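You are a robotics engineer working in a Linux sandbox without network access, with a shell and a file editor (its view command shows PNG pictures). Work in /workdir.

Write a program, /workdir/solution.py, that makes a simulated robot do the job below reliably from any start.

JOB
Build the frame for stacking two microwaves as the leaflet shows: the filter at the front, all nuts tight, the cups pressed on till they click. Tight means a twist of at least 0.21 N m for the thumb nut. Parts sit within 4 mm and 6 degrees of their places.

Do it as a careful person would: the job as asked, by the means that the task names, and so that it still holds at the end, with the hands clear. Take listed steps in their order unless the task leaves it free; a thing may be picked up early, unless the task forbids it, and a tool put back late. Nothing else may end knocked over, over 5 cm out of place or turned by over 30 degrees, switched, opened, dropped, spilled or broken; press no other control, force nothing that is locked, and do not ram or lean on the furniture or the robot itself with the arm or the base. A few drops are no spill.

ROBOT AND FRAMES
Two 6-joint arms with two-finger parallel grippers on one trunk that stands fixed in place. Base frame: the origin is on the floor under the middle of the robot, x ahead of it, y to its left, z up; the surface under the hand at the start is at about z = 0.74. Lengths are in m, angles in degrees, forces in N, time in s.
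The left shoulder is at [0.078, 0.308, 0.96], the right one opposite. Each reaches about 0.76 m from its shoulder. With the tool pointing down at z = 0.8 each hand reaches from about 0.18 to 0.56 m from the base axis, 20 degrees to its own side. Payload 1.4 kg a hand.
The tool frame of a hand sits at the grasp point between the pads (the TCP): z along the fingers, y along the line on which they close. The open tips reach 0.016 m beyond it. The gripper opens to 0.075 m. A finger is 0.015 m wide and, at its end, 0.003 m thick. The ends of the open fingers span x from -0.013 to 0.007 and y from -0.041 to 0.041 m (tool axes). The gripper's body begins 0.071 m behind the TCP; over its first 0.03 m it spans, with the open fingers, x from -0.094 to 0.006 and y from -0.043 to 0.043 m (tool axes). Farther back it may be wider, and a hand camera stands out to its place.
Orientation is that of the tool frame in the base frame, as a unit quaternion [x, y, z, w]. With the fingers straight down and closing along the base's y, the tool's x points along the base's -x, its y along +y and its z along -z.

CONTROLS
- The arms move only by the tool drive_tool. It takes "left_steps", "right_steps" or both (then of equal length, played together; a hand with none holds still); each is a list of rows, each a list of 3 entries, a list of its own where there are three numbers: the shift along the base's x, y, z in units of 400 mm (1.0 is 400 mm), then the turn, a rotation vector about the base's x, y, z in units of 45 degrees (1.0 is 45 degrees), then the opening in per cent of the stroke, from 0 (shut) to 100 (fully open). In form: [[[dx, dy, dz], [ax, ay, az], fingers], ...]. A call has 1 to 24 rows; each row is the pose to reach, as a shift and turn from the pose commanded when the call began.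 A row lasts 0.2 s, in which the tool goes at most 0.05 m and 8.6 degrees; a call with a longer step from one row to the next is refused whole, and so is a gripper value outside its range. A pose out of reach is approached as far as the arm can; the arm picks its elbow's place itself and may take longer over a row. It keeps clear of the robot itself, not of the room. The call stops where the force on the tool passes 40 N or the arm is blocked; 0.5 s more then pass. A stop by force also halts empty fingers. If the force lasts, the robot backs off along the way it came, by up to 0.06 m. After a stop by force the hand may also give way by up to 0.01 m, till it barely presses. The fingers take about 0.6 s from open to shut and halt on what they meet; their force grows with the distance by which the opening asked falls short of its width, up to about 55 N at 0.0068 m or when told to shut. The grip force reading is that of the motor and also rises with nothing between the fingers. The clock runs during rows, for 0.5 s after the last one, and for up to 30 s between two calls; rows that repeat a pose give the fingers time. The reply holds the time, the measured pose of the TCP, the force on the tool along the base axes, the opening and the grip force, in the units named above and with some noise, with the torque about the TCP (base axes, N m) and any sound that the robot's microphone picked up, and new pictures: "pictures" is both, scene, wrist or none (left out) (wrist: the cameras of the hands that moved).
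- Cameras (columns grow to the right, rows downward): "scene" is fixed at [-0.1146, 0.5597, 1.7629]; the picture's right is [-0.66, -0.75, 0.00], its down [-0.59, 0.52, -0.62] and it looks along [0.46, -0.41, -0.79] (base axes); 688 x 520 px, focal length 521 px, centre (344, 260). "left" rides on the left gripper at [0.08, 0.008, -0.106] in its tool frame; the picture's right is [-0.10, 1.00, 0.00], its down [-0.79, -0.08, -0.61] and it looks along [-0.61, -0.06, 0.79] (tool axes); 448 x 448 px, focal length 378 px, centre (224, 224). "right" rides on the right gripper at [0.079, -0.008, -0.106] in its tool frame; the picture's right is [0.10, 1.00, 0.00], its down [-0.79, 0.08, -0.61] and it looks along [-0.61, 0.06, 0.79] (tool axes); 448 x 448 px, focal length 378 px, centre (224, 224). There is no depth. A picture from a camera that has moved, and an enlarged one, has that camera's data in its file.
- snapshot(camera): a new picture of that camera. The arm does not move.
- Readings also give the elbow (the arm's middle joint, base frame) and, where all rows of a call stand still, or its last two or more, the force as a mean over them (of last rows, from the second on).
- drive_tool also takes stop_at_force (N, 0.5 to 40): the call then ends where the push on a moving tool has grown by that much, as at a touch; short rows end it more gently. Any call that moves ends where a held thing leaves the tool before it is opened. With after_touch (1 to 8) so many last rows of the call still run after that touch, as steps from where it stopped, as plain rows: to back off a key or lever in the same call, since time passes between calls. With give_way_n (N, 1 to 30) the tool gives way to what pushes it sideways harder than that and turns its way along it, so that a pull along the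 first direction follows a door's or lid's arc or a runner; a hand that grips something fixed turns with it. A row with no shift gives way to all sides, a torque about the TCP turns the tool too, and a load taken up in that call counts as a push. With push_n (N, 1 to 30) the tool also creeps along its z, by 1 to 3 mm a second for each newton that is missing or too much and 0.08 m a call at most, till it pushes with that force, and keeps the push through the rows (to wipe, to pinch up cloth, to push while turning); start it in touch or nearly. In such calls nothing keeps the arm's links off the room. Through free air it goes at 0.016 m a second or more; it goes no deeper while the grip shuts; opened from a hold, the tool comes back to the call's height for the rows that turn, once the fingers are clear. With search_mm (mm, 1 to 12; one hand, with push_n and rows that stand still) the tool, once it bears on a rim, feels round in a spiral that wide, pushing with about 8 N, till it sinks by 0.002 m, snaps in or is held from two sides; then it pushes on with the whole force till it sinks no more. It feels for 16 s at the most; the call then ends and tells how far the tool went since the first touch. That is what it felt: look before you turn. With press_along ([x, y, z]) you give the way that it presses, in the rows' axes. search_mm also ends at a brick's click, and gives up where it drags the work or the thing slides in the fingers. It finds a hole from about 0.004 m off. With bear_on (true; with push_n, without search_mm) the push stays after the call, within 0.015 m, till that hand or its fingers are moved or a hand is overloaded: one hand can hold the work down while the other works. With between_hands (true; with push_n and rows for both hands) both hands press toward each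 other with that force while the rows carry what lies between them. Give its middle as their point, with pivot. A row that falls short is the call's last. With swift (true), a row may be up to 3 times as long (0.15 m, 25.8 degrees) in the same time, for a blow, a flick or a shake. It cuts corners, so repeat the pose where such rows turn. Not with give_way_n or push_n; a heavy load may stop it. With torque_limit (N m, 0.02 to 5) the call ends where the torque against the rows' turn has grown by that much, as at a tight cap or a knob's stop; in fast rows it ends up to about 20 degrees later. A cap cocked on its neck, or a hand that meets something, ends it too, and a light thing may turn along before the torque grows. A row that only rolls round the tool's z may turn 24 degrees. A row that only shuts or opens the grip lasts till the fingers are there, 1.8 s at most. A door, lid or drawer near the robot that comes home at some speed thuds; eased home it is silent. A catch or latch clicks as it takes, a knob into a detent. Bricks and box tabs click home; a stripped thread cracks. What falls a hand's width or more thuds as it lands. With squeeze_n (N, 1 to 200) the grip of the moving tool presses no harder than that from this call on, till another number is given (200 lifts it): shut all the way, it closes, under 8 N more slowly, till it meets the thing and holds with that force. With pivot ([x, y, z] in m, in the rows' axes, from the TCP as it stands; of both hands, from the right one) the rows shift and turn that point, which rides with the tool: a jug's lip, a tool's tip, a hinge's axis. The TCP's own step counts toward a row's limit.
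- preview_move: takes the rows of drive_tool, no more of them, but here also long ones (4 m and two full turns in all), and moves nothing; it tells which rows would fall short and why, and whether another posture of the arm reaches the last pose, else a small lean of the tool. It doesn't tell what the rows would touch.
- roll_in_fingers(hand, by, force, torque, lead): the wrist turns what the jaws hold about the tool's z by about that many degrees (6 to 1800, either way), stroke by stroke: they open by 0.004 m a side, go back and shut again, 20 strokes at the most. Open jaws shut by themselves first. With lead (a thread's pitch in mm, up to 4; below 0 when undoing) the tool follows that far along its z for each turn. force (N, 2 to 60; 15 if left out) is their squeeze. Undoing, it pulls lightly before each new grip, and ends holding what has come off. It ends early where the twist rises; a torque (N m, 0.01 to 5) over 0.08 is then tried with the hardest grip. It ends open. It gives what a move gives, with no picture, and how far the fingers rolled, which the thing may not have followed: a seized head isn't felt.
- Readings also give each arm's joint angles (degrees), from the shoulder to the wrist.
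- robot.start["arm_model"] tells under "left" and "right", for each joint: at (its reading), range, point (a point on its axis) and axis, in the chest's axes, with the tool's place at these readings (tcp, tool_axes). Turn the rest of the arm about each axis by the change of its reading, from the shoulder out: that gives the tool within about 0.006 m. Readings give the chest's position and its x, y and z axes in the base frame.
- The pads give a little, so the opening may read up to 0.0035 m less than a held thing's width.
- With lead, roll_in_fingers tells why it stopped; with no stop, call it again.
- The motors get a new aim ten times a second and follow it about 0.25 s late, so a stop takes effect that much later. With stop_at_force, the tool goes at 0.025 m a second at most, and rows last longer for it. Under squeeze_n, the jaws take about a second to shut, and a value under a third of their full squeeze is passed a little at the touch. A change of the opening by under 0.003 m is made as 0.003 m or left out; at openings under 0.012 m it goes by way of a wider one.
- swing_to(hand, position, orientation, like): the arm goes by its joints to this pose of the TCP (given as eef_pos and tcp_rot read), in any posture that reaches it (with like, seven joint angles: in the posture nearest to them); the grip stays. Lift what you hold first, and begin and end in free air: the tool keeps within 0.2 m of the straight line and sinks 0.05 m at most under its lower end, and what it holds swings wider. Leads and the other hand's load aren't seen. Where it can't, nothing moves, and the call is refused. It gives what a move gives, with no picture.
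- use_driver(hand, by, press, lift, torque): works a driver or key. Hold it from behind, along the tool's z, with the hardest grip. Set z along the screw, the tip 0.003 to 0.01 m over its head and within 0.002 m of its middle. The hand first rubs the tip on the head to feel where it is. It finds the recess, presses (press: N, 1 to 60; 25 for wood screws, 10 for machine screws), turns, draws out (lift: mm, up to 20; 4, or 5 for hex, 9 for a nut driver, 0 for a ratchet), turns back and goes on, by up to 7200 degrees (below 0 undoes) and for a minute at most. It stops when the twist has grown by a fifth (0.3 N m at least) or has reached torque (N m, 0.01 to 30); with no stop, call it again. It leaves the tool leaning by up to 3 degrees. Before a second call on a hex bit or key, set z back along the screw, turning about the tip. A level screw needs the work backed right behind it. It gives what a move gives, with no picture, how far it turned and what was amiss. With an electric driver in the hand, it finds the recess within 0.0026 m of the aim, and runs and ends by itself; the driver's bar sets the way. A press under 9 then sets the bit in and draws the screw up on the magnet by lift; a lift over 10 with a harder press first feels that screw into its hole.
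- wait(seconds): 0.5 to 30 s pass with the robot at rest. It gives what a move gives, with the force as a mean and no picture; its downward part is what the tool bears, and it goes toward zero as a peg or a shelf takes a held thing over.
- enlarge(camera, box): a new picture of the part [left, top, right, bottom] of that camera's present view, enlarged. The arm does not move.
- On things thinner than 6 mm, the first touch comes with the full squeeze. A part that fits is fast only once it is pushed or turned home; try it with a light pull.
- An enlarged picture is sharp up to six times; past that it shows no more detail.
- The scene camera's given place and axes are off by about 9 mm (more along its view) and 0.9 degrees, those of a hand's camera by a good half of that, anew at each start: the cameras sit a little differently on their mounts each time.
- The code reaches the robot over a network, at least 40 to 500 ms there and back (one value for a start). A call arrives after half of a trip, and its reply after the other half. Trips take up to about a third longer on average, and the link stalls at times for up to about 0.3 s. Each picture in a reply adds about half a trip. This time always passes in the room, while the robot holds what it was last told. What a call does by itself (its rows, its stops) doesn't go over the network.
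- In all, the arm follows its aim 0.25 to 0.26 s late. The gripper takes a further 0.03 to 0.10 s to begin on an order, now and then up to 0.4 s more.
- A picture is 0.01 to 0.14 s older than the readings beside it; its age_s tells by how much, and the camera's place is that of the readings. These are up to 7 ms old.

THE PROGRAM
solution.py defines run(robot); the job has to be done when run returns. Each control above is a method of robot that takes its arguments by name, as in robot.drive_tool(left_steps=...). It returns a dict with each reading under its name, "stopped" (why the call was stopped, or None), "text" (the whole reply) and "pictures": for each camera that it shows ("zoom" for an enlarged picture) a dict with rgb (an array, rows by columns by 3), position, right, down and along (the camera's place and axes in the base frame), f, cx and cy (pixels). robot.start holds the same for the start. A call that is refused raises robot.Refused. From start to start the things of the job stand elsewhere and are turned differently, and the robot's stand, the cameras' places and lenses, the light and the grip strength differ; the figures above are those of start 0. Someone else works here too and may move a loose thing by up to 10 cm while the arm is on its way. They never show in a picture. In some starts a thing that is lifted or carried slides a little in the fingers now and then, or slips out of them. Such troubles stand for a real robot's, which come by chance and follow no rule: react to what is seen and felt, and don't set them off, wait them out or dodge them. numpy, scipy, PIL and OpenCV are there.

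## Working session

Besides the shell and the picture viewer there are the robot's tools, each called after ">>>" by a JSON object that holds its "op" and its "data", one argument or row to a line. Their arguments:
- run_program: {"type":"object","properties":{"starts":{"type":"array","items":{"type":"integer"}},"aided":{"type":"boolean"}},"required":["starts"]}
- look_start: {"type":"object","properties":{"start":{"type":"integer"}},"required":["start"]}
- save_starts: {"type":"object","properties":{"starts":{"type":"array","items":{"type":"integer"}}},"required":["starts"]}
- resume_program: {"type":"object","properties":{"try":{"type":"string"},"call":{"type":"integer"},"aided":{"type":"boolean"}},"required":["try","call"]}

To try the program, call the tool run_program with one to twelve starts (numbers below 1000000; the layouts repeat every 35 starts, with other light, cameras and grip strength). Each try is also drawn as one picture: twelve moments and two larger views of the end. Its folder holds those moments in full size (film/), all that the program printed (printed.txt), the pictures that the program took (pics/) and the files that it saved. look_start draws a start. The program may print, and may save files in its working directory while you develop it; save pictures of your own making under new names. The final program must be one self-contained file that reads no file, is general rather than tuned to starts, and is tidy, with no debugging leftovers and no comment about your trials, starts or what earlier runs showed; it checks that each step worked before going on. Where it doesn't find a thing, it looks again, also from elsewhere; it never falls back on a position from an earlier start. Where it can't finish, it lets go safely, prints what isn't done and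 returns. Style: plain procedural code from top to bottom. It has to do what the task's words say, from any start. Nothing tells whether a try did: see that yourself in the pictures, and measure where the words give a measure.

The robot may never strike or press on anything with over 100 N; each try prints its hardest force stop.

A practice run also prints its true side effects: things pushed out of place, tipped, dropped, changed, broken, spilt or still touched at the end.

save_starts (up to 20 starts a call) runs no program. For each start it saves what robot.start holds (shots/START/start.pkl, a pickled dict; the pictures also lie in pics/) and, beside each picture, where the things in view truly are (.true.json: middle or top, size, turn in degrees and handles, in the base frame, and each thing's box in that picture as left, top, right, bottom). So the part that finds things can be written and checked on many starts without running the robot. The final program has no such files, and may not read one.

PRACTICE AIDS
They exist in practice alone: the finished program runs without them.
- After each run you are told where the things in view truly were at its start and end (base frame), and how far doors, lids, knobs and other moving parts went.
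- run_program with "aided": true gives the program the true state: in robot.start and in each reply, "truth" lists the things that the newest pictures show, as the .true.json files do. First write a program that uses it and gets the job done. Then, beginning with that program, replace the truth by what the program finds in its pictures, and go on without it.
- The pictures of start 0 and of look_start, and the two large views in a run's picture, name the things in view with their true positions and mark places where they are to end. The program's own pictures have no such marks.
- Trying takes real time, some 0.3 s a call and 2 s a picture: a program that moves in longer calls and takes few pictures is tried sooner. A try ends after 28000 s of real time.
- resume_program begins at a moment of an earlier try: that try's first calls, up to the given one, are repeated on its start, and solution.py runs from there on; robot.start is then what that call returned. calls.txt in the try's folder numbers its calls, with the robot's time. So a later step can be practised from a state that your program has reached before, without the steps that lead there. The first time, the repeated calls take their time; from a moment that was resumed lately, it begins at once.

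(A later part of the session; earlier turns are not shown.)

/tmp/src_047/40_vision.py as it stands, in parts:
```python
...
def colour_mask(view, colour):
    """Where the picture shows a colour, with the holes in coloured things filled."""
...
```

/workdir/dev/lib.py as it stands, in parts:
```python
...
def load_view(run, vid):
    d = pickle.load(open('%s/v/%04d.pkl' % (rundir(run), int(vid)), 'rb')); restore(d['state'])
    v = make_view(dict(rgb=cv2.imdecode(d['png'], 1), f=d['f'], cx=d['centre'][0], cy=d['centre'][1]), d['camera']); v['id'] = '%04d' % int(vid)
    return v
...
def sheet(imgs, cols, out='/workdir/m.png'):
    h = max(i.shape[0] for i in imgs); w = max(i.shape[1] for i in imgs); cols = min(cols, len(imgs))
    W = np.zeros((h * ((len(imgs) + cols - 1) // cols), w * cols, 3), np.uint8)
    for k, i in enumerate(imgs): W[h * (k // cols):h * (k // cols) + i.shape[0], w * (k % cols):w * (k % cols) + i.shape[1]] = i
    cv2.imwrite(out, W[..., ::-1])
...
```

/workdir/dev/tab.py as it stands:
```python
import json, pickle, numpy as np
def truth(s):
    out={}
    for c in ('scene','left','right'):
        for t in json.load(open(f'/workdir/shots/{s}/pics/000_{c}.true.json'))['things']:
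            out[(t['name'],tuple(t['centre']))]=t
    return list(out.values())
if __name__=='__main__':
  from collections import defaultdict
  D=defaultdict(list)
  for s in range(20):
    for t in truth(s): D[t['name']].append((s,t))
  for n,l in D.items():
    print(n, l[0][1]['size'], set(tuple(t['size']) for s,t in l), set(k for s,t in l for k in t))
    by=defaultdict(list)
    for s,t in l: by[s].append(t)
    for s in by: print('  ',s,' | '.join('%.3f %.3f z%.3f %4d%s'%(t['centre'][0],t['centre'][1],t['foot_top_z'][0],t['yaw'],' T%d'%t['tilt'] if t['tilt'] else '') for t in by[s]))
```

```bash
cd /workdir && cat src/45_discover.py src/60_survey.py
```

```text
# ---------------------------------------------------------------- finding the small parts by their colour

COLOUR = {'pillar': 'blue', 'nut': 'orange', 'cup': 'black', 'stop': 'red'}
# The ways in which each kind can rest on a level top, the usual one first.
PANEL_RESTS = [shift(z=0.032), shift(z=0.0015) @ turn(0, 90)]
RESTS = {
    'pillar': [shift(z=0.025), shift(z=0.02) @ turn(0, 90)],
    'nut': [shift(z=0.00725), shift(z=0.0145) @ turn(0, 90), shift(z=0.00725) @ turn(0, 180)],
    'cup': [shift(z=0.009), shift(z=0.02) @ turn(0, 90)],
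    'stop': [shift(z=0.0245), shift(z=0.007) @ turn(1, 90), shift(z=0.018) @ turn(0, 90), shift(z=0.0245) @ turn(0, 180)],
    'rail': [shift(z=0.025), shift(z=0.005)], 'short vent': PANEL_RESTS, 'long vent': PANEL_RESTS, 'filter': PANEL_RESTS,
}
COMPASS = ring(0, 0, 0, 1, 16)[:-1, :2]


def new_name(kind):
    return next('%s %d' % (kind, number) for number in range(1, 99) if '%s %d' % (kind, number) not in BODY)


def carried(poses, points):
    """The points as each of several poses places them."""
    return points @ poses[:, :3, :3].transpose(0, 2, 1) + poses[:, None, :3, 3]


def outlines(view, kind, poses):
    """For poses in the camera's frame: the pixel of the part's middle, and the steps from it to its outline."""
    pixels = project(view, carried(poses, SHAPE[kind]['corners']))
    rims = np.take_along_axis(pixels, np.argmax(pixels @ COMPASS.T, axis=1)[:, :, None], axis=1)
    middles = project(view, poses[:, None, :3, 3])
    return middles, np.concatenate([rims, (rims + np.roll(rims, 1, axis=1)) / 2], axis=1) - middles


def sample(image, pixels):
    return cv2.remap(image, np.float32(pixels - 0.5), None, cv2.INTER_LINEAR, borderMode=cv2.BORDER_REPLICATE)


def colour_share(view, name, pose, rings=(0.45, 0.8)):
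    """How much of a part at this pose in the room shows its colour, and how much of it is in sight."""
    kind, camera = BODY[name]['kind'], where(view['camera'])
    local = inverse(camera) @ pose
    middles, steps = outlines(view, kind, local[None])
    pixels = np.concatenate([middles + steps * share for share in rings], axis=1)
    points = np.c_[(pixels[0] - view['centre']) / view['f'], np.ones(pixels.shape[1])] * local[2, 3]
    seen = in_picture(view, points) & in_sight(view, moved(camera, points), name)
    return sample(colour_mask(view, COLOUR[kind]), pixels)[0][seen].sum() / max(seen.sum(), 1), seen.mean()


def rest_guesses(view, kind, pixels):
    """For each way of resting, the pose on the table whose outline best fits the colour round some pixels."""
    mask = cv2.GaussianBlur(colour_mask(view, COLOUR[kind]), (0, 0), 1.5)
    back, level, guesses = inverse(where(view['camera'])), TABLE + 0.004, []
    for rest in RESTS[kind]:
        places = on_level(view, pixels[RANDOM.integers(len(pixels), size=300)], level + rest[2, 3])
        tries = np.c_[places[:, :2], RANDOM.normal((level, 0, 0, 0), (0, 0.02, 0.02, 9), (300, 4))]
        for scatter in (1, 0.6, 0.35, 0.2):
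            poses = np.tile(np.eye(4), (len(tries), 1, 1))
            poses[:, :3, :3] = Rotation.from_euler('ZYX', tries[:, :2:-1]).as_matrix()
            poses[:, :3, 3] = tries[:, :3]
            middles, steps = outlines(view, kind, back @ poses @ rest)
            scores = sum(weight * sample(mask, middles + steps * share).mean(axis=1)
                         for share, weight in ((0.5, 0.3), (0.88, 0.7), (1.14, -0.6)))
            scores -= np.sum((tries[:, 3:5] / 0.9) ** 2, axis=1) + ((tries[:, 2] - level) / 0.05) ** 2
            order = np.argsort(-scores)
            tries = np.repeat(tries[order[:10]], 15, axis=0)
            tries[np.arange(150) % 15 > 0] += RANDOM.normal(0, (0.004, 0.004, 0.003, 0.1, 0.1, 0.3), (140, 6)) * scatter
        guesses.append((scores[order[0]] + 0.08 * (not guesses), poses[order[0]] @ rest))
    return sorted(guesses, key=lambda guess: -guess[0])


def enter_part(view, kind, pixels):
    """Fits a new part of this kind round some pixels, and enters it if it is borne out."""
    name, guesses, fits = new_name(kind), rest_guesses(view, kind, pixels), []
    for score, pose in guesses:
        if score > max(0.8 if kind == 'cup' else 0.55, guesses[0][0] - 0.2):
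            put_body(name, kind, None, pose, spread(5, 5, 5, 8, 8, 8))
            fit = match(view, name, [pose], spread(1.5, 1.5, 1.5, 5, 5, 5))
            if fit:
                fits.append((fit['support'] + score, pose, fit))
    if fits:
        _, pose, fit = max(fits, key=lambda entry: entry[0])
        put_body(name, kind, None, pose, spread(5, 5, 5, 8, 8, 8))
        pose = where(view['camera']) @ fit['pose']
        share, seen = colour_share(view, name, pose)
        beside = colour_share(view, name, pose, (1.2, 1.35))[0]
        found = fit['support'] > 0.6 and share > 0.8 and seen > 0.7 and beside < (0.25 if kind == 'cup' else 0.45)
        dbg_sight(view, name, dict(fit, note='new %s share %.2f seen %.2f beside %.2f' % (['%.2f' % g[0] for g in guesses], share, seen, beside)), found)  #dbg
        if found:
            fuse(name, view['camera'], fit['pose'], fit['information'], fit['pull'])
            return
    if name in BODY:
        forget(name)


def loose(kind):
    return [name for name, body in BODY.items() if body['kind'] == kind and body['parent'] is None]


def review(view, kinds=COLOUR):
    """Brings the loose small parts up to date: measures them, forgets those that are gone, enters new ones."""
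    eye = where(view['camera'])[:3, 3]
    for kind in kinds:
        for name in loose(kind):
            if colour_share(view, name, where(name))[1] > 0.6:
                sight(view, name, support=0.45)
                if colour_share(view, name, where(name))[0] < 0.7:
                    forget(name)
        pixels = np.argwhere(colour_mask(view, COLOUR[kind])[2::4, 2::4])[:, ::-1] * 4 + 2.5
        points = on_level(view, pixels, TABLE + 0.012)
        keep = (np.abs(points - (0.47, 0, TABLE)) < (0.37, 0.85, 1)).all(axis=1) & (np.linalg.norm(points - eye, axis=1) < 0.6)
        if kind == 'stop':
            keep &= (np.abs(moved(inverse(where('plate')), points)[:, :2] - (-0.09, 0)) > (0.036, 0.086)).any(axis=1)
        for _ in range(6):
            keep[keep] = in_sight(view, points[keep])
            if keep.sum() < 8 or not FILTER['free']:
                break
            gaps = np.linalg.norm(points[keep][::keep.sum() // 200 + 1, None] - points, axis=2)
            near = gaps[np.argmax((keep & (gaps < 0.015)).sum(axis=1) - 0.3 * (keep & (gaps < 0.05)).sum(axis=1))]
            if (keep & (near < 0.02)).sum() >= 6:
                enter_part(view, kind, pixels[keep & (near < 0.02)])
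            keep &= near > 0.025


# ---------------------------------------------------------------- finding the rails and panels by their edges

def evidence_in(view):
    """What a view tells for and against edges, by direction and pixel, with its straight lines and dark places."""
    grid = np.dstack(np.meshgrid(*map(np.arange, view['size']))) + np.float32(0.5)
    near = 1 / (1 + np.sum((edge_map(view) - grid) ** 2, axis=3, dtype=np.float32) / 6)
    coarse = grid[4::8, 4::8]
    clear = in_sight(view, on_level(view, coarse.reshape(-1, 2), TABLE + 0.04)).reshape(coarse.shape[:2])
    clear = cv2.erode(cv2.resize(np.float32(clear), view['size']), np.ones((7, 7)), borderValue=0)
    lines = cv2.HoughLinesP(view['contours'] * np.uint8(clear), 1, DEG / 2, 35, minLineLength=45, maxLineGap=4)
    return dict(edges=np.float16([(layer - cv2.blur(layer, (31, 31)) - 0.12) * clear for layer in near]),
                dark=(colour_mask(view, 'black') - 0.5) * clear, pose=where(view['camera']),
                lines=[[on_level(view, ends.reshape(2, 2) + 0.5, level) for level in (0, 1e-3)]
                       for ends in (lines if lines is not None else ())],
                **{key: view[key] for key in ('f', 'centre', 'size')})


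def long_scores(seen, kind, rest, poses):
    """How well one view's evidence bears out a long part at each of some places."""
    form = SHAPE[kind]
    heights = moved(rest, form['points'])[:, 2]
    odds = np.random.default_rng(0).random(len(heights)) * np.bincount(form['groups'])[form['groups']] ** 0.4
    pick = np.argsort(odds + 99 * (heights < heights.min() + MM / 2))[:200]
    local = inverse(seen['pose']) @ poses @ rest
    pixels = project(seen, carried(local, form['points'][pick]))
    steps = project(seen, carried(local, form['points'][pick] + form['tangents'][pick] * MM)) - pixels
    direction = np.round(np.arctan2(-steps[..., 0], steps[..., 1]) / math.pi * 12).astype(int) % 12
    column, row = np.moveaxis(np.clip(pixels, 0, seen['size'] - 1).astype(int), 2, 0)
    scores = seen['edges'][direction, row, column].mean(axis=1, dtype=float)
    if kind == 'filter':
        inside = project(seen, carried(local, block(np.linspace(-0.21, 0.21, 30), (0,), (-0.005, 0.018))))
        column, row = np.moveaxis(np.clip(inside, 0, seen['size'] - 1).astype(int), 2, 0)
        scores += 0.4 * seen['dark'][row, column].mean(axis=1)
    return scores


def long_guess(evidence, kind, rest, near, reach):
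    """The best place for a long part within a reach (along, across, degrees) of a place, with its score."""
    corners = moved(rest, SHAPE[kind]['corners'][:8])
    offsets = block(np.arange(-0.6, 0.6, 0.008) * SHAPE[kind]['size'], np.unique(corners[:, 1]), (corners[:, 2].max(),))
    places = [np.zeros((0, 4, 4))]
    for seen in evidence:
        poses = [np.zeros((0, 4, 4))]
        for low, high in seen['lines']:
            a, b = low + (high - low) * (TABLE + offsets[0, 2]) / 1e-3
            for flip in (0, 180):
                line = shift(*(a + b) / 2) @ turn(2, math.atan2(b[1] - a[1], b[0] - a[0]) / DEG + flip)
                if angle_between(line, near) < reach[2]:
                    centres = moved(line, -offsets)
                    centres = centres[(np.abs(moved(inverse(near), centres)[:, :2]) < reach[:2]).all(axis=1)]
                    poses.append(np.tile(line, (len(centres), 1, 1)))
                    poses[-1][:, :3, 3] = centres
        poses = np.concatenate(poses)
        places.append(poses[np.argsort(-long_scores(seen, kind, rest, poses))[:150]])
    places = np.concatenate(places)
    for scatter in (1, 0.7, 0.4, 0.3) if len(places) else ():
        scores = sum(long_scores(seen, kind, rest, places) for seen in evidence)
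        best = places[np.argsort(-scores)[:20]]
        places = np.array([pose @ twist(RANDOM.normal(0, (0.003, 0.002, 0.001, 0, 0, 0.012)) * scatter * (i > 0))
                           for pose in best for i in range(15)])
    return (scores.max(), best[0] @ rest) if len(places) else (0.0, None)


# ---------------------------------------------------------------- finding the plate and calibrating

# Point of the plate, distance, yaw, tilt and sideways tilt of the left hand's views of it.
PLATE_VIEWS = [((-0.09, 0.03), 0.36, -50, -10, 0), ((-0.1, 0.17), 0.27, -10, -20, 0), ((-0.1, 0.15), 0.3, -100, -15, 0),
               ((0.1, 0.18), 0.3, -50, 0, 0), ((0.12, 0.2), 0.28, 15, 15, 0), ((0.1, 0.2), 0.3, -10, 0, 25),
               ((-0.09, 0.17), 0.27, 45, -10, 0), ((0.0, 0.15), 0.33, -20, 0, -25), ((-0.1, -0.12), 0.33, -75, 20, 0)]


def label_in(view):
    """The plate's pose in the room as its red label gives it, or None."""
    mask = cv2.morphologyEx(np.uint8(colour_mask(view, 'red')), cv2.MORPH_CLOSE, np.ones((9, 9), np.uint8))
    for contour in cv2.findContours(mask, cv2.RETR_EXTERNAL, cv2.CHAIN_APPROX_NONE)[0]:
        points = on_level(view, contour[:, 0] + 0.5, TABLE + 3 * MM)
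        (x, y), (narrow, wide), angle = cv2.minAreaRect(np.float32(points[:, :2]))
        if narrow > wide:
            narrow, wide, angle = wide, narrow, angle + 90
        pose = shift(x, y, TABLE) @ turn(2, (angle + 90) % 180 - 90) @ shift(0.09)
        near = np.linalg.norm((pose - where('plate'))[:2, 3]) < 0.06 + 3 * math.sqrt(doubt('plate', None)[0, 0])
        if 0.03 < narrow < 0.055 and 0.115 < wide < 0.17 and near and cv2.contourArea(contour) > 3000:
            return pose
    return None


def calibrate(robot):
    """Finds the plate, and the errors of both arms and cameras from views of it."""
    prior = (FILTER['cov'].copy(), {name: body['pose'] for name, body in BODY.items()},
             {hand: arm['terms'].copy() for hand, arm in ARM.items()})
    sightings = []

    def note(hand, fit):
        sightings.append((hand, {key: ARM[hand][key] for key in POSTURE}, fit))
        adjust(prior, sightings)

    for hand, s in SIDE.items():
        park(robot, OTHER[hand])
        for x, y in ((0.34, 0), (0.3, 0.12), (0.3, -0.12), (0.42, 0.1), (0.42, -0.1)):
            target = moved(where('plate'), (-0.09, 0, 0)) if sightings else (x, y, TABLE)
            view = look(robot, hand, target, 0.36, -50 * s, -10)
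            pose = view and label_in(view)
            if pose is not None:
                label = adjoint(shift(-0.09))
                note(hand, dict(pose=inverse(where(view['camera'])) @ pose, pull=np.zeros(6),
                                information=np.linalg.inv(label @ spread(4, 4, 15, 30, 30, 2.5) @ label.T)))
                break
        if not sightings:
            raise Setback('the plate is not to be seen')
        seen = 0
        for number, ((x, y), distance, yaw, tilt, side) in enumerate(PLATE_VIEWS * 2):
            if number:
                view = look(robot, hand, moved(where('plate'), (x, s * y, 0.01)), distance, s * yaw, tilt, s * side)
            fit = view and match(view, 'plate')
            dbg_sight(view, 'plate', fit, fit and fit['support'] > 0.78)  #dbg
            if fit and fit['support'] > 0.78:
                note(hand, fit)
                seen += 1
            if seen >= 7 and number >= len(PLATE_VIEWS) - 1:
                break
        if seen < 4:
            raise Setback('the %s hand cannot make out the plate' % hand)


# ---------------------------------------------------------------- looking over the table

# Point beside the plate, yaw and tilt of the left hand's views of its side of the table.
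TABLE_VIEWS = [((-0.2, 0.38), 25, -20), ((-0.2, 0.62), 40, -20), ((0.02, 0.62), 30, -20), ((0.0, 0.4), 80, 0),
               ((0.22, 0.52), 15, -10), ((0.22, 0.28), 0, -10), ((0.22, 0.1), -15, 0), ((-0.22, 0.1), -100, -10)]
# Where to begin the search for a long part: its place beside the plate, and the reach of the search.
LONG_PARTS = {'rail': (shift(0, 0.32), (0.22, 0.08, 25)), 'short vent': (shift(0, 0.075), (0.08, 0.02, 6)),
              'long vent': (shift(0.23) @ turn(2, 90), (0.2, 0.08, 25)),
              'filter': (shift(-0.22) @ turn(2, 90), (0.2, 0.08, 25))}


def views_of_table(robot, hand, scatter=0.0):
    """Pictures of one side of the table, one after the other, from places that scatter by so much."""
    s = SIDE[hand]
    park(robot, OTHER[hand])
    for (x, y), yaw, tilt in TABLE_VIEWS:
        dx, dy, more_yaw = RANDOM.normal(0, (1, 1, 400)) * scatter
        view = look(robot, hand, moved(where('plate'), (x + dx, s * y + dy, 0)), 0.42, s * yaw + more_yaw, tilt)
        if view:
            review(view)
            yield view


def enter_long(evidence, kind, near, reach, rests):
    """Enters the long part of this kind that the evidence shows near a place; gives its name or None."""
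    near = shift(near[0, 3], near[1, 3], TABLE) @ turn(2, math.atan2(near[1, 0], near[0, 0]) / DEG)
    score, pose = max((long_guess(evidence, kind, rest, near, reach) for rest in rests), key=lambda guess: guess[0])
    dbg_log('long', kind, score, None if pose is None else pose[:3, 3])  #dbg
    if score < 0.08:
        return None
    name = new_name(kind)
    put_body(name, kind, None, pose, spread(6, 3, 3, 2, 0.7, 1))
    return name


def survey(robot):
    """Finds the parts that lie round the plate."""
    evidence = [evidence_in(view) for hand in ('right', 'left') for view in views_of_table(robot, hand)]
    for s in (1, -1):
        place, reach = LONG_PARTS['rail']
        rail = enter_long(evidence, 'rail', where('plate') @ shift(y=s * place[1, 3]), reach, RESTS['rail'][:1])
        if rail:
            place, reach = LONG_PARTS['short vent']
            enter_long(evidence, 'short vent', where(rail) @ shift(y=s * place[1, 3]), reach, PANEL_RESTS[:1])
    for kind in ('long vent', 'filter'):
        place, reach = LONG_PARTS[kind]
        enter_long(evidence, kind, where('plate') @ place, reach, PANEL_RESTS[:1])


def look_from_shoulder(robot, hand, point, distance, name=None, more_yaw=0.0):
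    """A picture of a point from the side on which the hand's shoulder lies."""
    x, y = point[0] - 0.06, point[1] - 0.3 * SIDE[hand]
    tilt = float(np.clip((math.hypot(x, y) - 0.5) * 100, -20, 20))
    return look(robot, hand, point, distance, math.atan2(y, x) / DEG + more_yaw, tilt, name=name)


def search_long(robot, kind, near, reach):
    """Looks for a long part round a place from several sides; gives its name or None."""
    evidence = []
    for hand in SIDE:
        if SIDE[hand] * near[1, 3] > -0.2:
            park(robot, OTHER[hand])
            for along, more_yaw in ((-0.3, -30), (0.3, 30), (0, 0)):
                point = moved(near, (along * SHAPE[kind]['size'], 0, 0))
                view = look_from_shoulder(robot, hand, (*point[:2], TABLE), 0.42, more_yaw=more_yaw)
                if view:
                    evidence.append(evidence_in(view))
    return enter_long(evidence, kind, near, reach, RESTS[kind])
```

```bash
cd /workdir && cat dev/show.py | head -30; python3 dev/show.py 048_start44 3 1 0134 0136 0138 0140 0142 0052
```

```text
import sys
exec(open('/workdir/dev/lib.py').read())
run, cols, sc = sys.argv[1], int(sys.argv[2]), float(sys.argv[3]); imgs = []
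for a in sys.argv[4:]:
    ids = [i for i in view_ids(run) if int(a.split('-')[0]) <= i <= int(a.split('-')[-1])]
    for i in ids:
        v = load_view(run, i); imgs.append(overlay(v, many('%s/v/%04d.fit' % (rundir(run), i)), sc))
sheet(imgs, cols)
```

View /workdir/m.png

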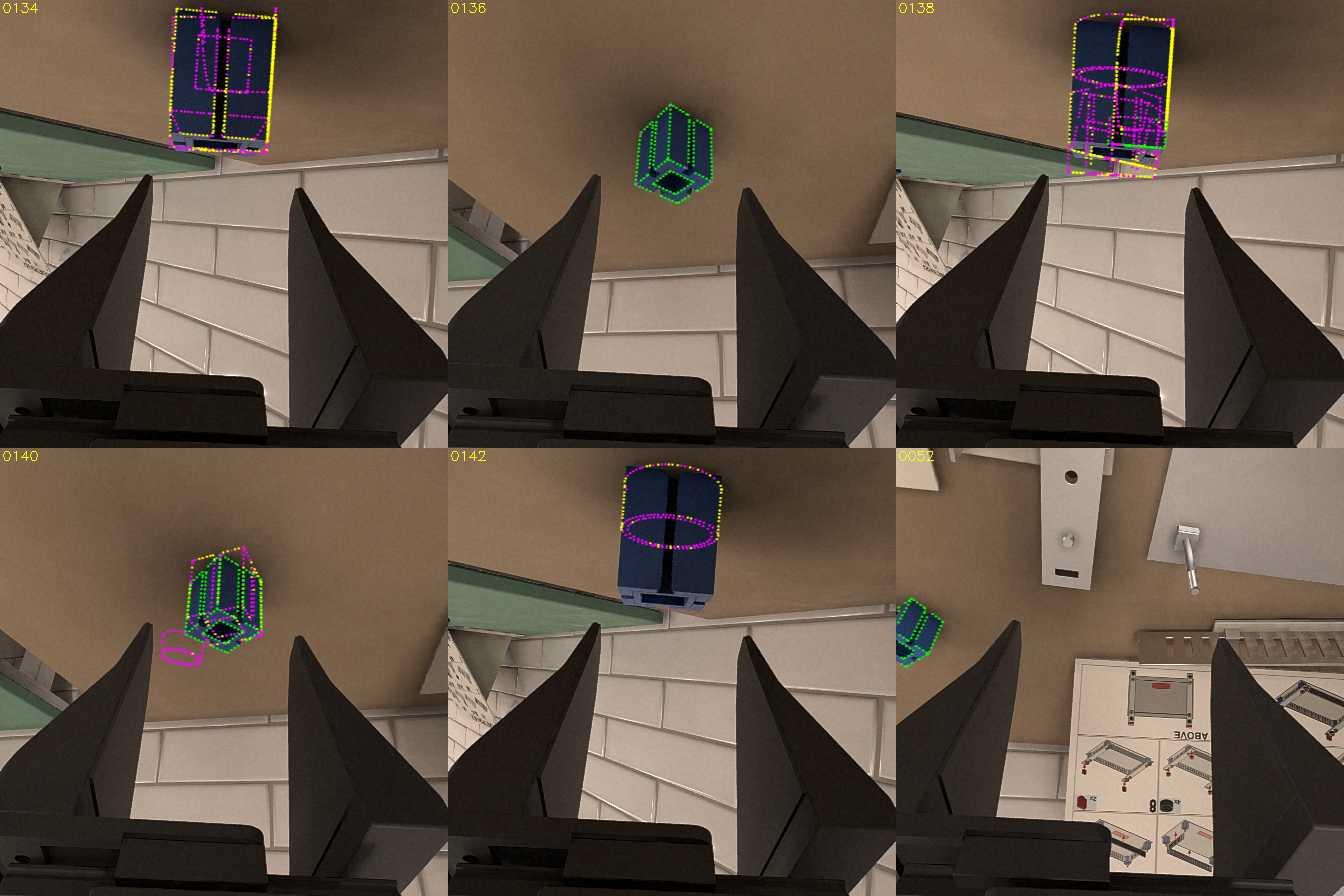

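```bash
cd /workdir && cat src/40_vision.py; cat dev/lib.py
```

```text
# ---------------------------------------------------------------- fitting edges to pictures

def opponent(rgb):
    red, green, blue = np.moveaxis(rgb.astype(np.float32), 2, 0)
    return np.dstack([(red + green + blue) / 3, (red - blue) * 0.6, (red + blue - 2 * green) * 0.35])


def make_view(picture, camera):
    """Edges are found in the picture's tones, but placed in linear light, where blur does not shift them."""
    rgb = picture['rgb']
    return dict(camera=camera, rgb=rgb, f=picture['f'], centre=np.array([picture['cx'], picture['cy']]),
                size=np.array(rgb.shape[1::-1]), tones=opponent(rgb), light=opponent(((rgb + 14.0) / 269) ** 2.4))


def project(view, points):
    """Pixels of points given in the camera's frame."""
    return points[..., :2] / np.maximum(points[..., 2:], MM) * view['f'] + view['centre']


def in_picture(view, points, border=4):
    pixels = project(view, points)
    return (points[..., 2] > 0.02) & np.all((pixels > border) & (pixels < view['size'] - border), axis=-1)


def hidden(eye, points, solids, slack=0.0):
    """Which points have a solid between them and the eye, more than the slack before them."""
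    planes, starts = bundle(solids)
    near = planes[:, :3] @ eye + planes[:, 3]
    far = points @ planes[:, :3].T + planes[:, 3]
    cut = near / (near - far + 1e-12)
    enter = np.maximum.reduceat(np.where(near > 0, np.where(far > 0, 2, cut), -1), starts, axis=1)
    leave = np.minimum.reduceat(np.where((near <= 0) & (far > 0), cut, 1), starts, axis=1)
    before = 1 - slack / np.linalg.norm(points - eye, axis=1, keepdims=True)
    return np.any((enter > 0) & (enter < np.minimum(leave, before)), axis=1)


def in_sight(view, points, name=None):
    """Which points of the room nothing known hides from the camera, the named body apart."""
    eye = where(view['camera'])[:3, 3]
    columns = BODY[view['camera']]['columns']
    grow = MM + math.sqrt(FILTER['cov'][columns, columns][0, 0])
    robot = ROBOT_SOLIDS + arm_solids('left', grow) + arm_solids('right', grow)
    seen = ~hidden(eye, points, robot)
    others = [planes for other in things() if other != name for planes in body_solids(other)]
    return seen & ~hidden(eye, points, others, 4 * MM) if others else seen


def squashing(name):
    """How the fingers deform a body: a held cup goes oval."""
    body = BODY[name]
    if body['kind'] != 'cup' or body['parent'] not in SIDE:
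        return np.eye(4)
    narrow = min(1.0, ARM[body['parent']]['opening'] / 0.039)
    axes = turn(2, math.atan2(-body['pose'][1, 0], body['pose'][1, 1]) / DEG)
    return axes @ np.diag([1 + 0.2 * (1 - narrow), narrow, 1, 1]) @ axes.T


def stand_out(kind, eye, points, tangents, groups):
    """Which edge points can be made out: not a vent's slots at a grazing angle, and of the black filter only its outline."""
    if kind == 'filter':
        faces_seen = np.sum((eye * np.sign(points) > np.abs(points)) & (np.abs(tangents) < 0.5), axis=1)
        return (faces_seen == 1) & (np.abs(tangents[:, 1]) < 0.5)
    return kind not in PANELS or (groups < 12) | (abs(eye[1]) > 0.27 * np.linalg.norm(eye - points, axis=1))


def own_samples(view, name, pose, spacing=4):
    """Visible points on a body's edges, with tangents and edge numbers; pose is in the camera's frame."""
    form, squash = SHAPE[BODY[name]['kind']], squashing(name)
    pose = pose @ squash
    eye = np.linalg.inv(pose)[:3, 3]
    points, tangents, groups = [form['points']], [form['tangents']], [form['groups']]
    for number, (x, y, low, high, radius) in enumerate(form['rounds']):
        distance = math.hypot(eye[0] - x, eye[1] - y)
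        heights = np.arange(low + 0.5 * MM, high, 0.7 * MM)
        for side in (0, 1) if distance > radius * 1.2 else ():
            angle = math.atan2(eye[1] - y, eye[0] - x) + (2 * side - 1) * math.acos(radius / distance)
            points.append(block([x + radius * math.cos(angle)], [y + radius * math.sin(angle)], heights))
            tangents.append(np.tile((0, 0, 1.0), (len(heights), 1)))
            groups.append(np.full(len(heights), 500 + 2 * number + side))
    points, tangents, groups = np.vstack(points), np.vstack(tangents), np.concatenate(groups)
    keep = np.flatnonzero(in_picture(view, moved(pose, points)) & stand_out(BODY[name]['kind'], eye, points, tangents, groups))
    if len(keep) > 1:
        steps = np.linalg.norm(np.diff(project(view, moved(pose, points[keep])), axis=0), axis=1)
        walked = np.cumsum(np.where(np.diff(keep) == 1, np.minimum(steps, spacing), 0))
        keep = keep[1:][np.diff(walked // spacing, prepend=0) > 0]
    keep = keep[~hidden(eye, points[keep], [placed(planes, np.eye(4), -0.3 * MM) for planes in form['solids']])]
    keep = keep[in_sight(view, moved(where(view['camera']) @ pose, points[keep]), name)]
    return moved(squash, points[keep]), moved(squash, tangents[keep]), groups[keep]


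def edge_samples(view, names, pose):
    """The samples of some bodies that move as one, in the frame of the first."""
    samples = []
    for number, name in enumerate(names):
        own = inverse(where(names[0])) @ where(name)
        points, tangents, groups = own_samples(view, name, pose @ own)
        samples.append((moved(own, points), tangents @ own[:3, :3].T, groups + 1000 * number))
    return [np.concatenate(column) for column in zip(*samples)]


def edge_geometry(view, pose, points, tangents):
    """Pixels, their edge normals, and how the pixels move along those with the body's twist and scale."""
    seen = moved(pose, points)
    pixels = project(view, seen)
    along = project(view, moved(pose, points + tangents * 1e-4)) - pixels
    normals = np.c_[along[:, 1], -along[:, 0]] / (np.linalg.norm(along, axis=1, keepdims=True) + 1e-12)
    rate = np.c_[normals, -np.sum(normals * seen[:, :2], axis=1) / seen[:, 2]] * view['f'] / seen[:, 2:]
    rate = rate @ pose[:3, :3]
    return pixels, normals, np.c_[rate, np.cross(points, rate), np.sum(rate * points, axis=1)]


def nearest_edges(view, pixels, normals, reach):
    """How far along each normal the picture's edge lies, and how strong it is."""
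    offsets = np.arange(-reach - 3, reach + 4)
    along = np.c_[-normals[:, 1], normals[:, 0]]
    grid = (pixels[:, None, None] - 0.5 + normals[:, None, None] * offsets[:, None]
            + along[:, None, None] * np.array([-1.5, -0.5, 0.5, 1.5])[:, None, None])
    grid = grid.reshape(len(pixels), -1, 2).astype(np.float32)
    strips = cv2.remap(view['light'], grid, None, cv2.INTER_LINEAR, borderMode=cv2.BORDER_REPLICATE)
    strips = strips.reshape(len(pixels), 4, len(offsets), 3).mean(axis=1)
    slopes = np.linalg.norm(gaussian_filter1d(strips, 0.8, axis=1, order=1), axis=2)
    before, middle, after = slopes[:, 2:-4], slopes[:, 3:-3], slopes[:, 4:-2]
    peaks = middle * (middle >= before) * (middle >= after) * 112 / strips[:, 3:-3, 0] ** 0.583
    best = np.argmax(peaks / (peaks + 4) * np.exp(-0.5 * (offsets[3:-3] / (0.7 * reach)) ** 2), axis=1)
    a, b, c = (values[np.arange(len(best)), best] for values in (before, middle, after))
    fine = np.clip(0.5 * (a - c) / np.minimum(a - 2 * b + c, -1e-6), -0.6, 0.6)
    return best - reach + fine, peaks[np.arange(len(best)), best]


def edge_map(view):
    """For twelve directions of the normal and each pixel, the nearest edge pixel of that direction."""
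    if 'edges' not in view:
        smooth = cv2.GaussianBlur(view['tones'], (0, 0), 1.0)
        dx, dy = cv2.Sobel(smooth, cv2.CV_32F, 1, 0), cv2.Sobel(smooth, cv2.CV_32F, 0, 1)
        edges = cv2.Canny(dx.astype(np.int16), dy.astype(np.int16), 12, 22, L2gradient=True) > 0
        angle = np.arctan2(2 * (dx * dy).sum(axis=2), (dx * dx - dy * dy).sum(axis=2)) / 2 / math.pi * 12
        maps = []
        for direction in range(12):
            own = edges & (np.abs((angle - direction + 6) % 12 - 6) < 1.1)
            labels = cv2.distanceTransformWithLabels(np.uint8(~own), cv2.DIST_L2, 3, labelType=cv2.DIST_LABEL_PIXEL)[1]
            maps.append(np.float32(np.vstack([(-999, -999), np.argwhere(own)[:, ::-1] + 0.5]))[labels])
        view.update(edges=np.array(maps), contours=np.uint8(edges))
    return view['edges']


def search_edges(view, names, pose, cov):
    """A few good poses within a covariance of this one: many random starts are drawn to the nearest edges."""
    points, tangents, groups = edge_samples(view, names, pose)
    if len(points) < 12:
        return []
    pick = np.argsort(RANDOM.random(len(points)) * np.sqrt(np.bincount(groups)[groups]))[:120]
    points = points[pick]
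    _, normals, rates = edge_geometry(view, pose, points, tangents[pick])
    rates = rates[:, :6]
    width = math.sqrt(np.trace(rates.T @ rates @ cov) / len(points))
    if width < 0.7:
        return []
    direction = np.round(np.arctan2(normals[:, 1], normals[:, 0]) / math.pi * 12).astype(int) % 12
    outer = (rates[:, :, None] * rates[:, None, :]).reshape(-1, 36)
    prior = np.linalg.inv(cov)
    count = int(np.clip(60 * width, 80, 1200))
    twists = RANDOM.normal(size=(count, 6)) @ np.linalg.cholesky(cov).T * 1.2
    scales = 2 * max(width / 2, 1) ** RANDOM.random((count, 1))
    for step in range(13):
        turned = pose[:3, :3] @ Rotation.from_rotvec(twists[:, 3:]).as_matrix()
        seen = points @ turned.transpose(0, 2, 1) + moved(pose, twists[:, :3])[:, None]
        pixels = project(view, seen)
        column, row = np.moveaxis(np.clip(pixels, 0, view['size'] - 1).astype(int), 2, 0)
        gaps = edge_map(view)[direction, row, column] - pixels
        squares = np.sum(gaps ** 2, axis=2)
        scores = np.mean(1 / (1 + squares / (2.5 if step > 7 else 6)), axis=1)
        order = np.argsort(0.003 * np.sum((twists @ prior) * twists, axis=1) - scores)
        if step == 12:
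            break
        weights = 0.3 / scales ** 2 / (1 + squares / scales ** 2) ** 2
        normal = (weights @ outer).reshape(-1, 6, 6) + 2 * prior
        gradient = (weights * np.sum(gaps * normals, axis=2)) @ rates - twists @ prior * (step > 3)
        twists = twists + np.linalg.solve(normal, gradient[:, :, None])[:, :, 0]
        scales = np.maximum(scales * 0.7, 1.5)
        if step in (3, 5, 7):
            twists, scales = twists[order[:len(order) // 3 + 8]], scales[order[:len(order) // 3 + 8]]
    best = []
    for six in twists[order]:
        if all(np.abs(rates @ (six - other)).max() > 2.5 for other in best):
            best.append(six)
    return [pose @ twist(six) for six in best[:3]]


def fit_edges(view, names, pose, expected, cov):
    """Refines a pose in the camera's frame; gives it with the picture's information and its support."""
    prior = np.linalg.inv(cov)
    size = SHAPE[BODY[names[0]]['kind']]['size']
    points, tangents, groups = edge_samples(view, names, pose)
    if len(points) < 12:
        return None
    member = groups[:, None] == np.unique(groups)
    unsure = np.where(np.unique(groups) >= 500, 0.4 * MM, 0.1 * MM)
    for reach, tolerance in ((4, 1.5), (3, 1.0), (2, 0.7)):
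        pixels, normals, rates = edge_geometry(view, pose, points, tangents)
        gaps, strength = nearest_edges(view, pixels, normals, reach)
        bias = 0.2 ** 2 + (unsure * view['f'] / np.linalg.norm(moved(pose, points), axis=1).mean()) ** 2
        offset = untwist(inverse(expected) @ pose)
        step = np.zeros(6)
        for _ in range(3):
            left = gaps - rates[:, :6] @ step
            weights = (strength > 1.2) / (0.25 ** 2 + (1.5 / (strength + 1e-3)) ** 2) / (1 + (left / tolerance) ** 2) ** 2
            table = np.c_[rates, gaps]
            shared = (member * weights[:, None]).T @ table
            normal = (table.T * weights) @ table - (shared.T / (1 / bias + weights @ member)) @ shared
            normal -= np.outer(normal[:, 6], normal[6]) / (normal[6, 6] + (size / (0.3 * MM)) ** 2)
            information, pull = normal[:6, :6], normal[:6, 7] + normal[:6, :6] @ offset
            step = np.linalg.solve(information + prior, pull) - offset
        pose = pose @ twist(step)
    left = gaps - rates[:, :6] @ step
    good = (strength > 1.5) & (np.abs(left) < 0.8 + member @ np.sqrt(bias))
    blur = np.linalg.inv(np.eye(6) + information @ spread(0.08, 0.08, 0.08, *[0.15 * MM / size / DEG] * 3))
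    offset = offset + step
    shares = (member @ member.sum(axis=0)) ** (-0.5 * (BODY[names[0]]['kind'] == 'filter'))
    return dict(pose=pose, information=blur @ information, pull=blur @ (pull - information @ offset),
                support=np.average(good, weights=shares), count=len(good),
                surprise=math.sqrt(offset @ prior @ offset),
                dbg=(pixels + normals * gaps[:, None], good, points, groups, left, strength, normals))  #dbg


def match(view, name, guesses=(), around=None, riders=()):
    """Fits a body, with its riders, where it is expected or else around each of some guesses at its pose in the room."""
    camera = where(view['camera'])
    expected = inverse(camera) @ where(name)
    cov = doubt(name, view['camera']) + spread(0.05, 0.05, 0.05, 0.02, 0.02, 0.02)
    starts = []
    for pose in [inverse(camera) @ guess for guess in guesses] or [expected]:
        starts += [pose] + search_edges(view, [name, *riders], pose, around if guesses else cov)
    fits = [fit_edges(view, [name, *riders], pose, expected, cov) for pose in starts]
    return max(filter(None, fits), key=lambda fit: fit['support'] - 0.002 * fit['surprise'] ** 2, default=None)


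def sight(view, name, guesses=(), around=None, support=0.5):
    """Measures a body in a picture: True if it is found, False if not, None if it is out of view."""
    fit = match(view, name, guesses, around)
    found = fit and bool(fit['support'] >= support and fit['surprise'] < 6)
    dbg_sight(view, name, fit, found)  #dbg
    if found:
        fuse(name, view['camera'], fit['pose'], fit['information'], fit['pull'])
    return found


def colour_mask(view, colour):
    """Where the picture shows a colour, with the holes in coloured things filled."""
    if colour not in view:
        red, green, blue = np.moveaxis(cv2.GaussianBlur(view['rgb'].astype(np.float32), (0, 0), 0.8) + 4, 2, 0)
        masks = dict(red=(red > 2.1 * green) & (red > 2.1 * blue) & (green < 1.35 * blue) & (red > 50),
                     blue=(blue > 1.45 * red) & (blue > 1.2 * green) & (blue > 24),
                     orange=(red > 0.97 * green) & (green > 1.44 * blue) & (red > 50),
                     black=np.maximum(red, np.maximum(green, blue)) < max(62, 0.48 * np.median(red[:len(red) // 3])))
        mask = cv2.morphologyEx(np.uint8(masks[colour]), cv2.MORPH_CLOSE, np.ones((5, 5), np.uint8))
        if colour != 'black':
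            cv2.drawContours(mask, cv2.findContours(mask, cv2.RETR_EXTERNAL, cv2.CHAIN_APPROX_SIMPLE)[0], -1, 1, -1)
        view[colour] = np.float32(mask)
    return view[colour]


def on_level(view, pixels, height):
    """The points of a level plane that some pixels show."""
    camera = where(view['camera'])
    pixels = np.atleast_2d(pixels)
    rays = np.c_[(pixels - view['centre']) / view['f'], np.ones(len(pixels))] @ camera[:3, :3].T
    return camera[:3, 3] + rays * (height - camera[2, 3]) / np.minimum(rays[:, 2:], -1e-3)


import glob as _g
exec(''.join(open(p).read() for p in sorted(_g.glob('/workdir/src/*.py'))) + open('/workdir/dev/harness.py').read())
def log(*a): print(*a)
def many(path):
    out = []
    if os.path.exists(path):
        with open(path, 'rb') as f:
            while True:
                try: out.append(pickle.load(f))
                except EOFError: break
    return out
def rundir(r): return (_g.glob('/workdir/runs/%s' % r) or sorted(_g.glob('/workdir/runs/%s*' % r)))[0]
def load_view(run, vid):
    d = pickle.load(open('%s/v/%04d.pkl' % (rundir(run), int(vid)), 'rb')); restore(d['state'])
    v = make_view(dict(rgb=cv2.imdecode(d['png'], 1), f=d['f'], cx=d['centre'][0], cy=d['centre'][1]), d['camera']); v['id'] = '%04d' % int(vid)
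    return v
def view_ids(run): return sorted(int(os.path.basename(p)[:4]) for p in _g.glob(rundir(run) + '/v/*.pkl'))
def dots(img, U, col, sc, r=0.6):
    for u in U: cv2.circle(img, tuple(np.round((u * sc - 0.5) * 16).astype(int).tolist()), int(16 * r), col, -1, cv2.LINE_AA, 4)
def overlay(view, fits, sc=1.0):
    img = cv2.resize(np.ascontiguousarray(view['rgb']), None, fx=sc, fy=sc, interpolation=cv2.INTER_CUBIC if sc > 1 else cv2.INTER_AREA)
    for f in fits:
        U = project(view, moved(f['pose'], f['dbg'][2])); g = f['dbg'][1]
        dots(img, U[g], (0, 255, 0) if f.get('found', True) else (255, 255, 0), sc); dots(img, U[~g], (255, 0, 255), sc)
    cv2.putText(img, view.get('id', ''), (2, 12), 0, 0.45, (255, 255, 0), 1)
    return img
def sheet(imgs, cols, out='/workdir/m.png'):
    h = max(i.shape[0] for i in imgs); w = max(i.shape[1] for i in imgs); cols = min(cols, len(imgs))
    W = np.zeros((h * ((len(imgs) + cols - 1) // cols), w * cols, 3), np.uint8)
    for k, i in enumerate(imgs): W[h * (k // cols):h * (k // cols) + i.shape[0], w * (k % cols):w * (k % cols) + i.shape[1]] = i
    cv2.imwrite(out, W[..., ::-1])
def dbg_sight(view, name, fit, found):
    if fit:
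        view.setdefault('fits', []).append(dict(fit, found=found, name=name))
        if VERBOSE[0]: print('  see', view.get('id'), name, found, 'sup %.2f n %d sur %.1f' % (fit['support'], fit['count'], fit['surprise']), fmt(untwist(inverse(inverse(where(view['camera'])) @ where(name)) @ fit['pose'])), fit.get('note', ''))
def dbg_view(view): pass
def plot(series, w=440, h=300, title=''):
    img = np.full((h, w, 3), 255, np.uint8); X = np.concatenate([s[0] for s in series]); Y = np.concatenate([s[1] for s in series])
    x0, x1, y0, y1 = X.min(), X.max() + 1e-9, Y.min(), Y.max() + 1e-9
    f = lambda x, y: (int(45 + (x - x0) / (x1 - x0) * (w - 55)), int(h - 20 - (y - y0) / (y1 - y0) * (h - 40)))
    for y in np.linspace(y0, y1, 5): cv2.line(img, f(x0, y), f(x1, y), (225, 225, 225)); cv2.putText(img, '%.2f' % y, (0, f(x0, y)[1] + 4), 0, 0.38, (0, 0, 0))
    for x in np.linspace(x0, x1, 5): cv2.line(img, f(x, y0), f(x, y1), (225, 225, 225)); cv2.putText(img, '%.2f' % x, (f(x, y0)[0] - 22, h - 4), 0, 0.38, (0, 0, 0))
    for s, c in zip(series, [(220, 0, 0), (0, 0, 220), (0, 150, 0), (200, 120, 0), (150, 0, 150), (0, 150, 150)] * 9):
        P = [f(x, y) for x, y in zip(s[0], s[1])]
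        for p in P: cv2.circle(img, p, 2, c, -1)
        if len(s) > 2:
            for a, b in zip(P[:-1], P[1:]): cv2.line(img, a, b, c, 1, cv2.LINE_AA)
    cv2.putText(img, title, (50, 12), 0, 0.45, (0, 0, 0)); return img

VERBOSE = [True]
def replay_view(run, i):
    """Loads a view but keeps the present filter, taking over only the arms' postures."""
    keep = state(); v = load_view(run, i); post = {h: {k: ARM[h][k] for k in POSTURE + ('opening', 'read')} for h in ARM}; restore(keep)
    for h, arm in ARM.items():
        k = np.exp(-np.linalg.norm(post[h]['q'] - arm['q']) / 40); w = slice(arm['columns'].stop - 6, arm['columns'].stop)
        FILTER['cov'][w] *= k; FILTER['cov'][:, w] *= k; FILTER['cov'][w, w] += np.diag(WANDER ** 2 * (1 - k ** 2)); arm['terms'][-6:] *= k; arm.update(post[h])
    return v
sys_path = __import__('sys').path; sys_path.insert(0, '/workdir/dev')
from tab import truth as start_truth
TRUE_NAME = {'pillar': 'corner pillar', 'nut': 'thumb nut', 'cup': 'foot cup', 'stop': 'rear stop', 'rail': 'top rail', 'short vent': 'short vent panel', 'long vent': 'long vent panel', 'filter': 'air filter', 'plate': 'stacking plate'}
```

```bash
cd /workdir && cat > /tmp/t1.py <<'E'
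exec(open('/workdir/dev/lib.py').read())
imgs=[]
for i in (134,138,142):
    v=load_view('048_start44',i)
    rgb=v['rgb']
    for (x,y) in ((195,30),(195,80),(195,120),(255,30),(255,80),(255,120),(222,80)):
        print(i,(x,y),rgb[y-3:y+3,x-3:x+3].reshape(-1,3).mean(0).round(0))
    m=np.dstack([colour_mask(v,'black')*255,colour_mask(v,'red')*255,colour_mask(v,'blue')*255]).astype(np.uint8)
    imgs+= [rgb,m]
sheet(imgs,3)
E
python3 /tmp/t1.py
```

```text
134 (195, 30) [21. 30. 49.]
134 (195, 80) [28. 38. 58.]
134 (195, 120) [32. 41. 61.]
134 (255, 30) [18. 26. 42.]
134 (255, 80) [26. 33. 50.]
134 (255, 120) [26. 33. 49.]
134 (222, 80) [2. 2. 3.]
138 (195, 30) [19. 29. 47.]
138 (195, 80) [29. 39. 60.]
138 (195, 120) [33. 43. 64.]
138 (255, 30) [13. 20. 34.]
138 (255, 80) [24. 32. 50.]
138 (255, 120) [29. 35. 51.]
138 (222, 80) [ 8. 10. 14.]
142 (195, 30) [19. 28. 45.]
142 (195, 80) [28. 38. 58.]
142 (195, 120) [31. 41. 61.]
142 (255, 30) [11. 18. 32.]
142 (255, 80) [24. 31. 48.]
142 (255, 120) [27. 33. 49.]
142 (222, 80) [2. 2. 3.]
```

View /workdir/m.png

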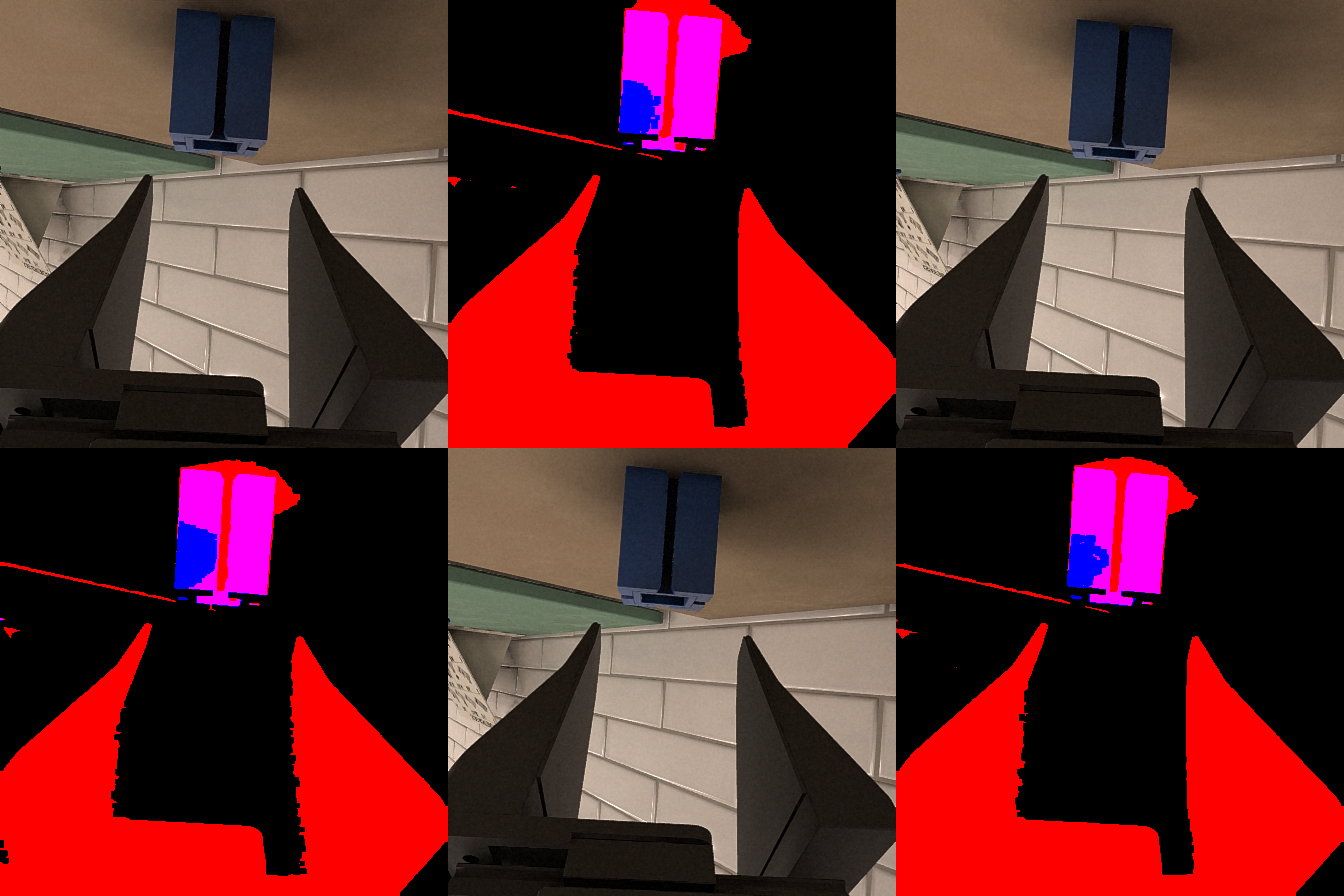

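```bash
cd /workdir && grep -n "def lost" -A12 src/*.py; grep -h -E "SETBACK.*not where it was" runs/04[3-8]*/log.txt | wc -l; grep -E "SETBACK.*(not where it was|to be found)" runs/04[3-8]*/log.txt | cut -c1-120
```

```text
src/50_motion.py:19:def lost(name, how):
src/50_motion.py-20-    """Gives up a part that is not where it should be; the setback to raise."""
src/50_motion.py-21-    kind = BODY[name]['kind']
src/50_motion.py-22-    MISSED[kind] = where(name)
src/50_motion.py-23-    if BODY[name]['parent'] in SIDE:
src/50_motion.py-24-        ARM[BODY[name]['parent']]['held'] = None
src/50_motion.py-25-    forget(name)
src/50_motion.py-26-    return Setback('a %s %s' % (kind, how))
src/50_motion.py-27-
src/50_motion.py-28-
src/50_motion.py-29-def call(robot, control, **arguments):
src/50_motion.py-30-    try:
src/50_motion.py-31-        reply = getattr(robot, control)(**arguments)
18
runs/045_start44/log.txt:[534 1182s] SETBACK no long vent is to be found
runs/045_start44/log.txt:[576 1280s] SETBACK no long vent is to be found
runs/046_start35/log.txt:[701 1425s] SETBACK a long vent is not where it was
runs/046_start36/log.txt:[120 286s] SETBACK a stop is not where it was
runs/046_start44/log.txt:[145 296s] SETBACK a pillar is not where it was
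runs/047_start35/log.txt:[487 955s] SETBACK no short vent is to be found
runs/047_start35/log.txt:[683 1330s] SETBACK no short vent is to be found
runs/047_start35/log.txt:[713 1388s] SETBACK no short vent is to be found
runs/047_start37/log.txt:[147 280s] SETBACK a pillar is not where it was
runs/047_start37/log.txt:[288 550s] SETBACK no short vent is to be found
runs/047_start37/log.txt:[318 616s] SETBACK no short vent is to be found
runs/047_start37/log.txt:[348 683s] SETBACK no short vent is to be found
runs/047_start37/log.txt:[378 748s] SETBACK no short vent is to be found
runs/047_start37/log.txt:[408 816s] SETBACK no short vent is to be found
runs/047_start39/log.txt:[283 550s] SETBACK a short vent is not where it was
runs/047_start39/log.txt:[314 611s] SETBACK no short vent is to be found
runs/047_start39/log.txt:[344 670s] SETBACK no short vent is to be found
runs/047_start39/log.txt:[374 728s] SETBACK no short vent is to be found
runs/047_start39/log.txt:[404 786s] SETBACK no short vent is to be found
runs/047_start39/log.txt:[434 845s] SETBACK no short vent is to be found
runs/047_start39/log.txt:[464 904s] SETBACK no short vent is to be found
runs/047_start39/log.txt:[494 962s] SETBACK no short vent is to be found
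runs/047_start39/log.txt:[524 1022s] SETBACK no short vent is to be found
runs/047_start40/log.txt:[333 713s] SETBACK no short vent is to be found
runs/047_start40/log.txt:[355 776s] SETBACK no short vent is to be found
runs/047_start40/log.txt:[377 838s] SETBACK no short vent is to be found
runs/047_start40/log.txt:[395 889s] SETBACK no short vent is to be found
runs/047_start40/log.txt:[417 952s] SETBACK no short vent is to be found
runs/047_start40/log.txt:[435 1001s] SETBACK no short vent is to be found
runs/047_start40/log.txt:[465 1080s] SETBACK no short vent is to be found
runs/047_start40/log.txt:[483 1129s] SETBACK no short vent is to be found
runs/047_start40/log.txt:[501 1179s] SETBACK no short vent is to be found
runs/047_start41/log.txt:[115 239s] SETBACK a pillar is not where it was
runs/047_start41/log.txt:[163 341s] SETBACK a pillar is not where it was
runs/047_start41/log.txt:[429 908s] SETBACK a short vent is not where it was
runs/047_start41/log.txt:[456 970s] SETBACK no short vent is to be found
runs/047_start41/log.txt:[474 1017s] SETBACK no short vent is to be found
runs/047_start41/log.txt:[492 1063s] SETBACK no short vent is to be found
runs/047_start41/log.txt:[518 1131s] SETBACK no short vent is to be found
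runs/047_start41/log.txt:[552 1212s] SETBACK no short vent is to be found
runs/047_start42/log.txt:[1080 2191s] SETBACK a cup is not where it was
runs/047_start44/log.txt:[142 291s] SETBACK a pillar is not where it was
runs/047_start44/log.txt:[303 636s] SETBACK a long vent is not where it was
runs/047_start44/log.txt:[345 733s] SETBACK no long vent is to be found
runs/047_start44/log.txt:[387 833s] SETBACK no long vent is to be found
runs/047_start44/log.txt:[429 933s] SETBACK no long vent is to be found
runs/047_start44/log.txt:[471 1033s] SETBACK no long vent is to be found
runs/047_start44/log.txt:[513 1134s] SETBACK no long vent is to be found
runs/047_start44/log.txt:[555 1235s] SETBACK no long vent is to be found
runs/047_start44/log.txt:[597 1336s] SETBACK no long vent is to be found
runs/048_start38/log.txt:[444 876s] SETBACK no rail is to be found
runs/048_start38/log.txt:[474 922s] SETBACK no rail is to be found
runs/048_start38/log.txt:[504 968s] SETBACK no rail is to be found
runs/048_start41/log.txt:[119 248s] SETBACK a pillar is not where it was
runs/048_start41/log.txt:[212 449s] SETBACK no pillar is to be found
runs/048_start44/log.txt:[134 276s] SETBACK a pillar is not where it was
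runs/048_start44/log.txt:[138 284s] SETBACK a pillar is not where it was
runs/048_start44/log.txt:[142 292s] SETBACK a pillar is not where it was
runs/048_start44/log.txt:[146 300s] SETBACK a pillar is not where it was
runs/048_start44/log.txt:[150 308s] SETBACK a pillar is not where it was
runs/048_start44/log.txt:[154 317s] SETBACK a pillar is not where it was
```

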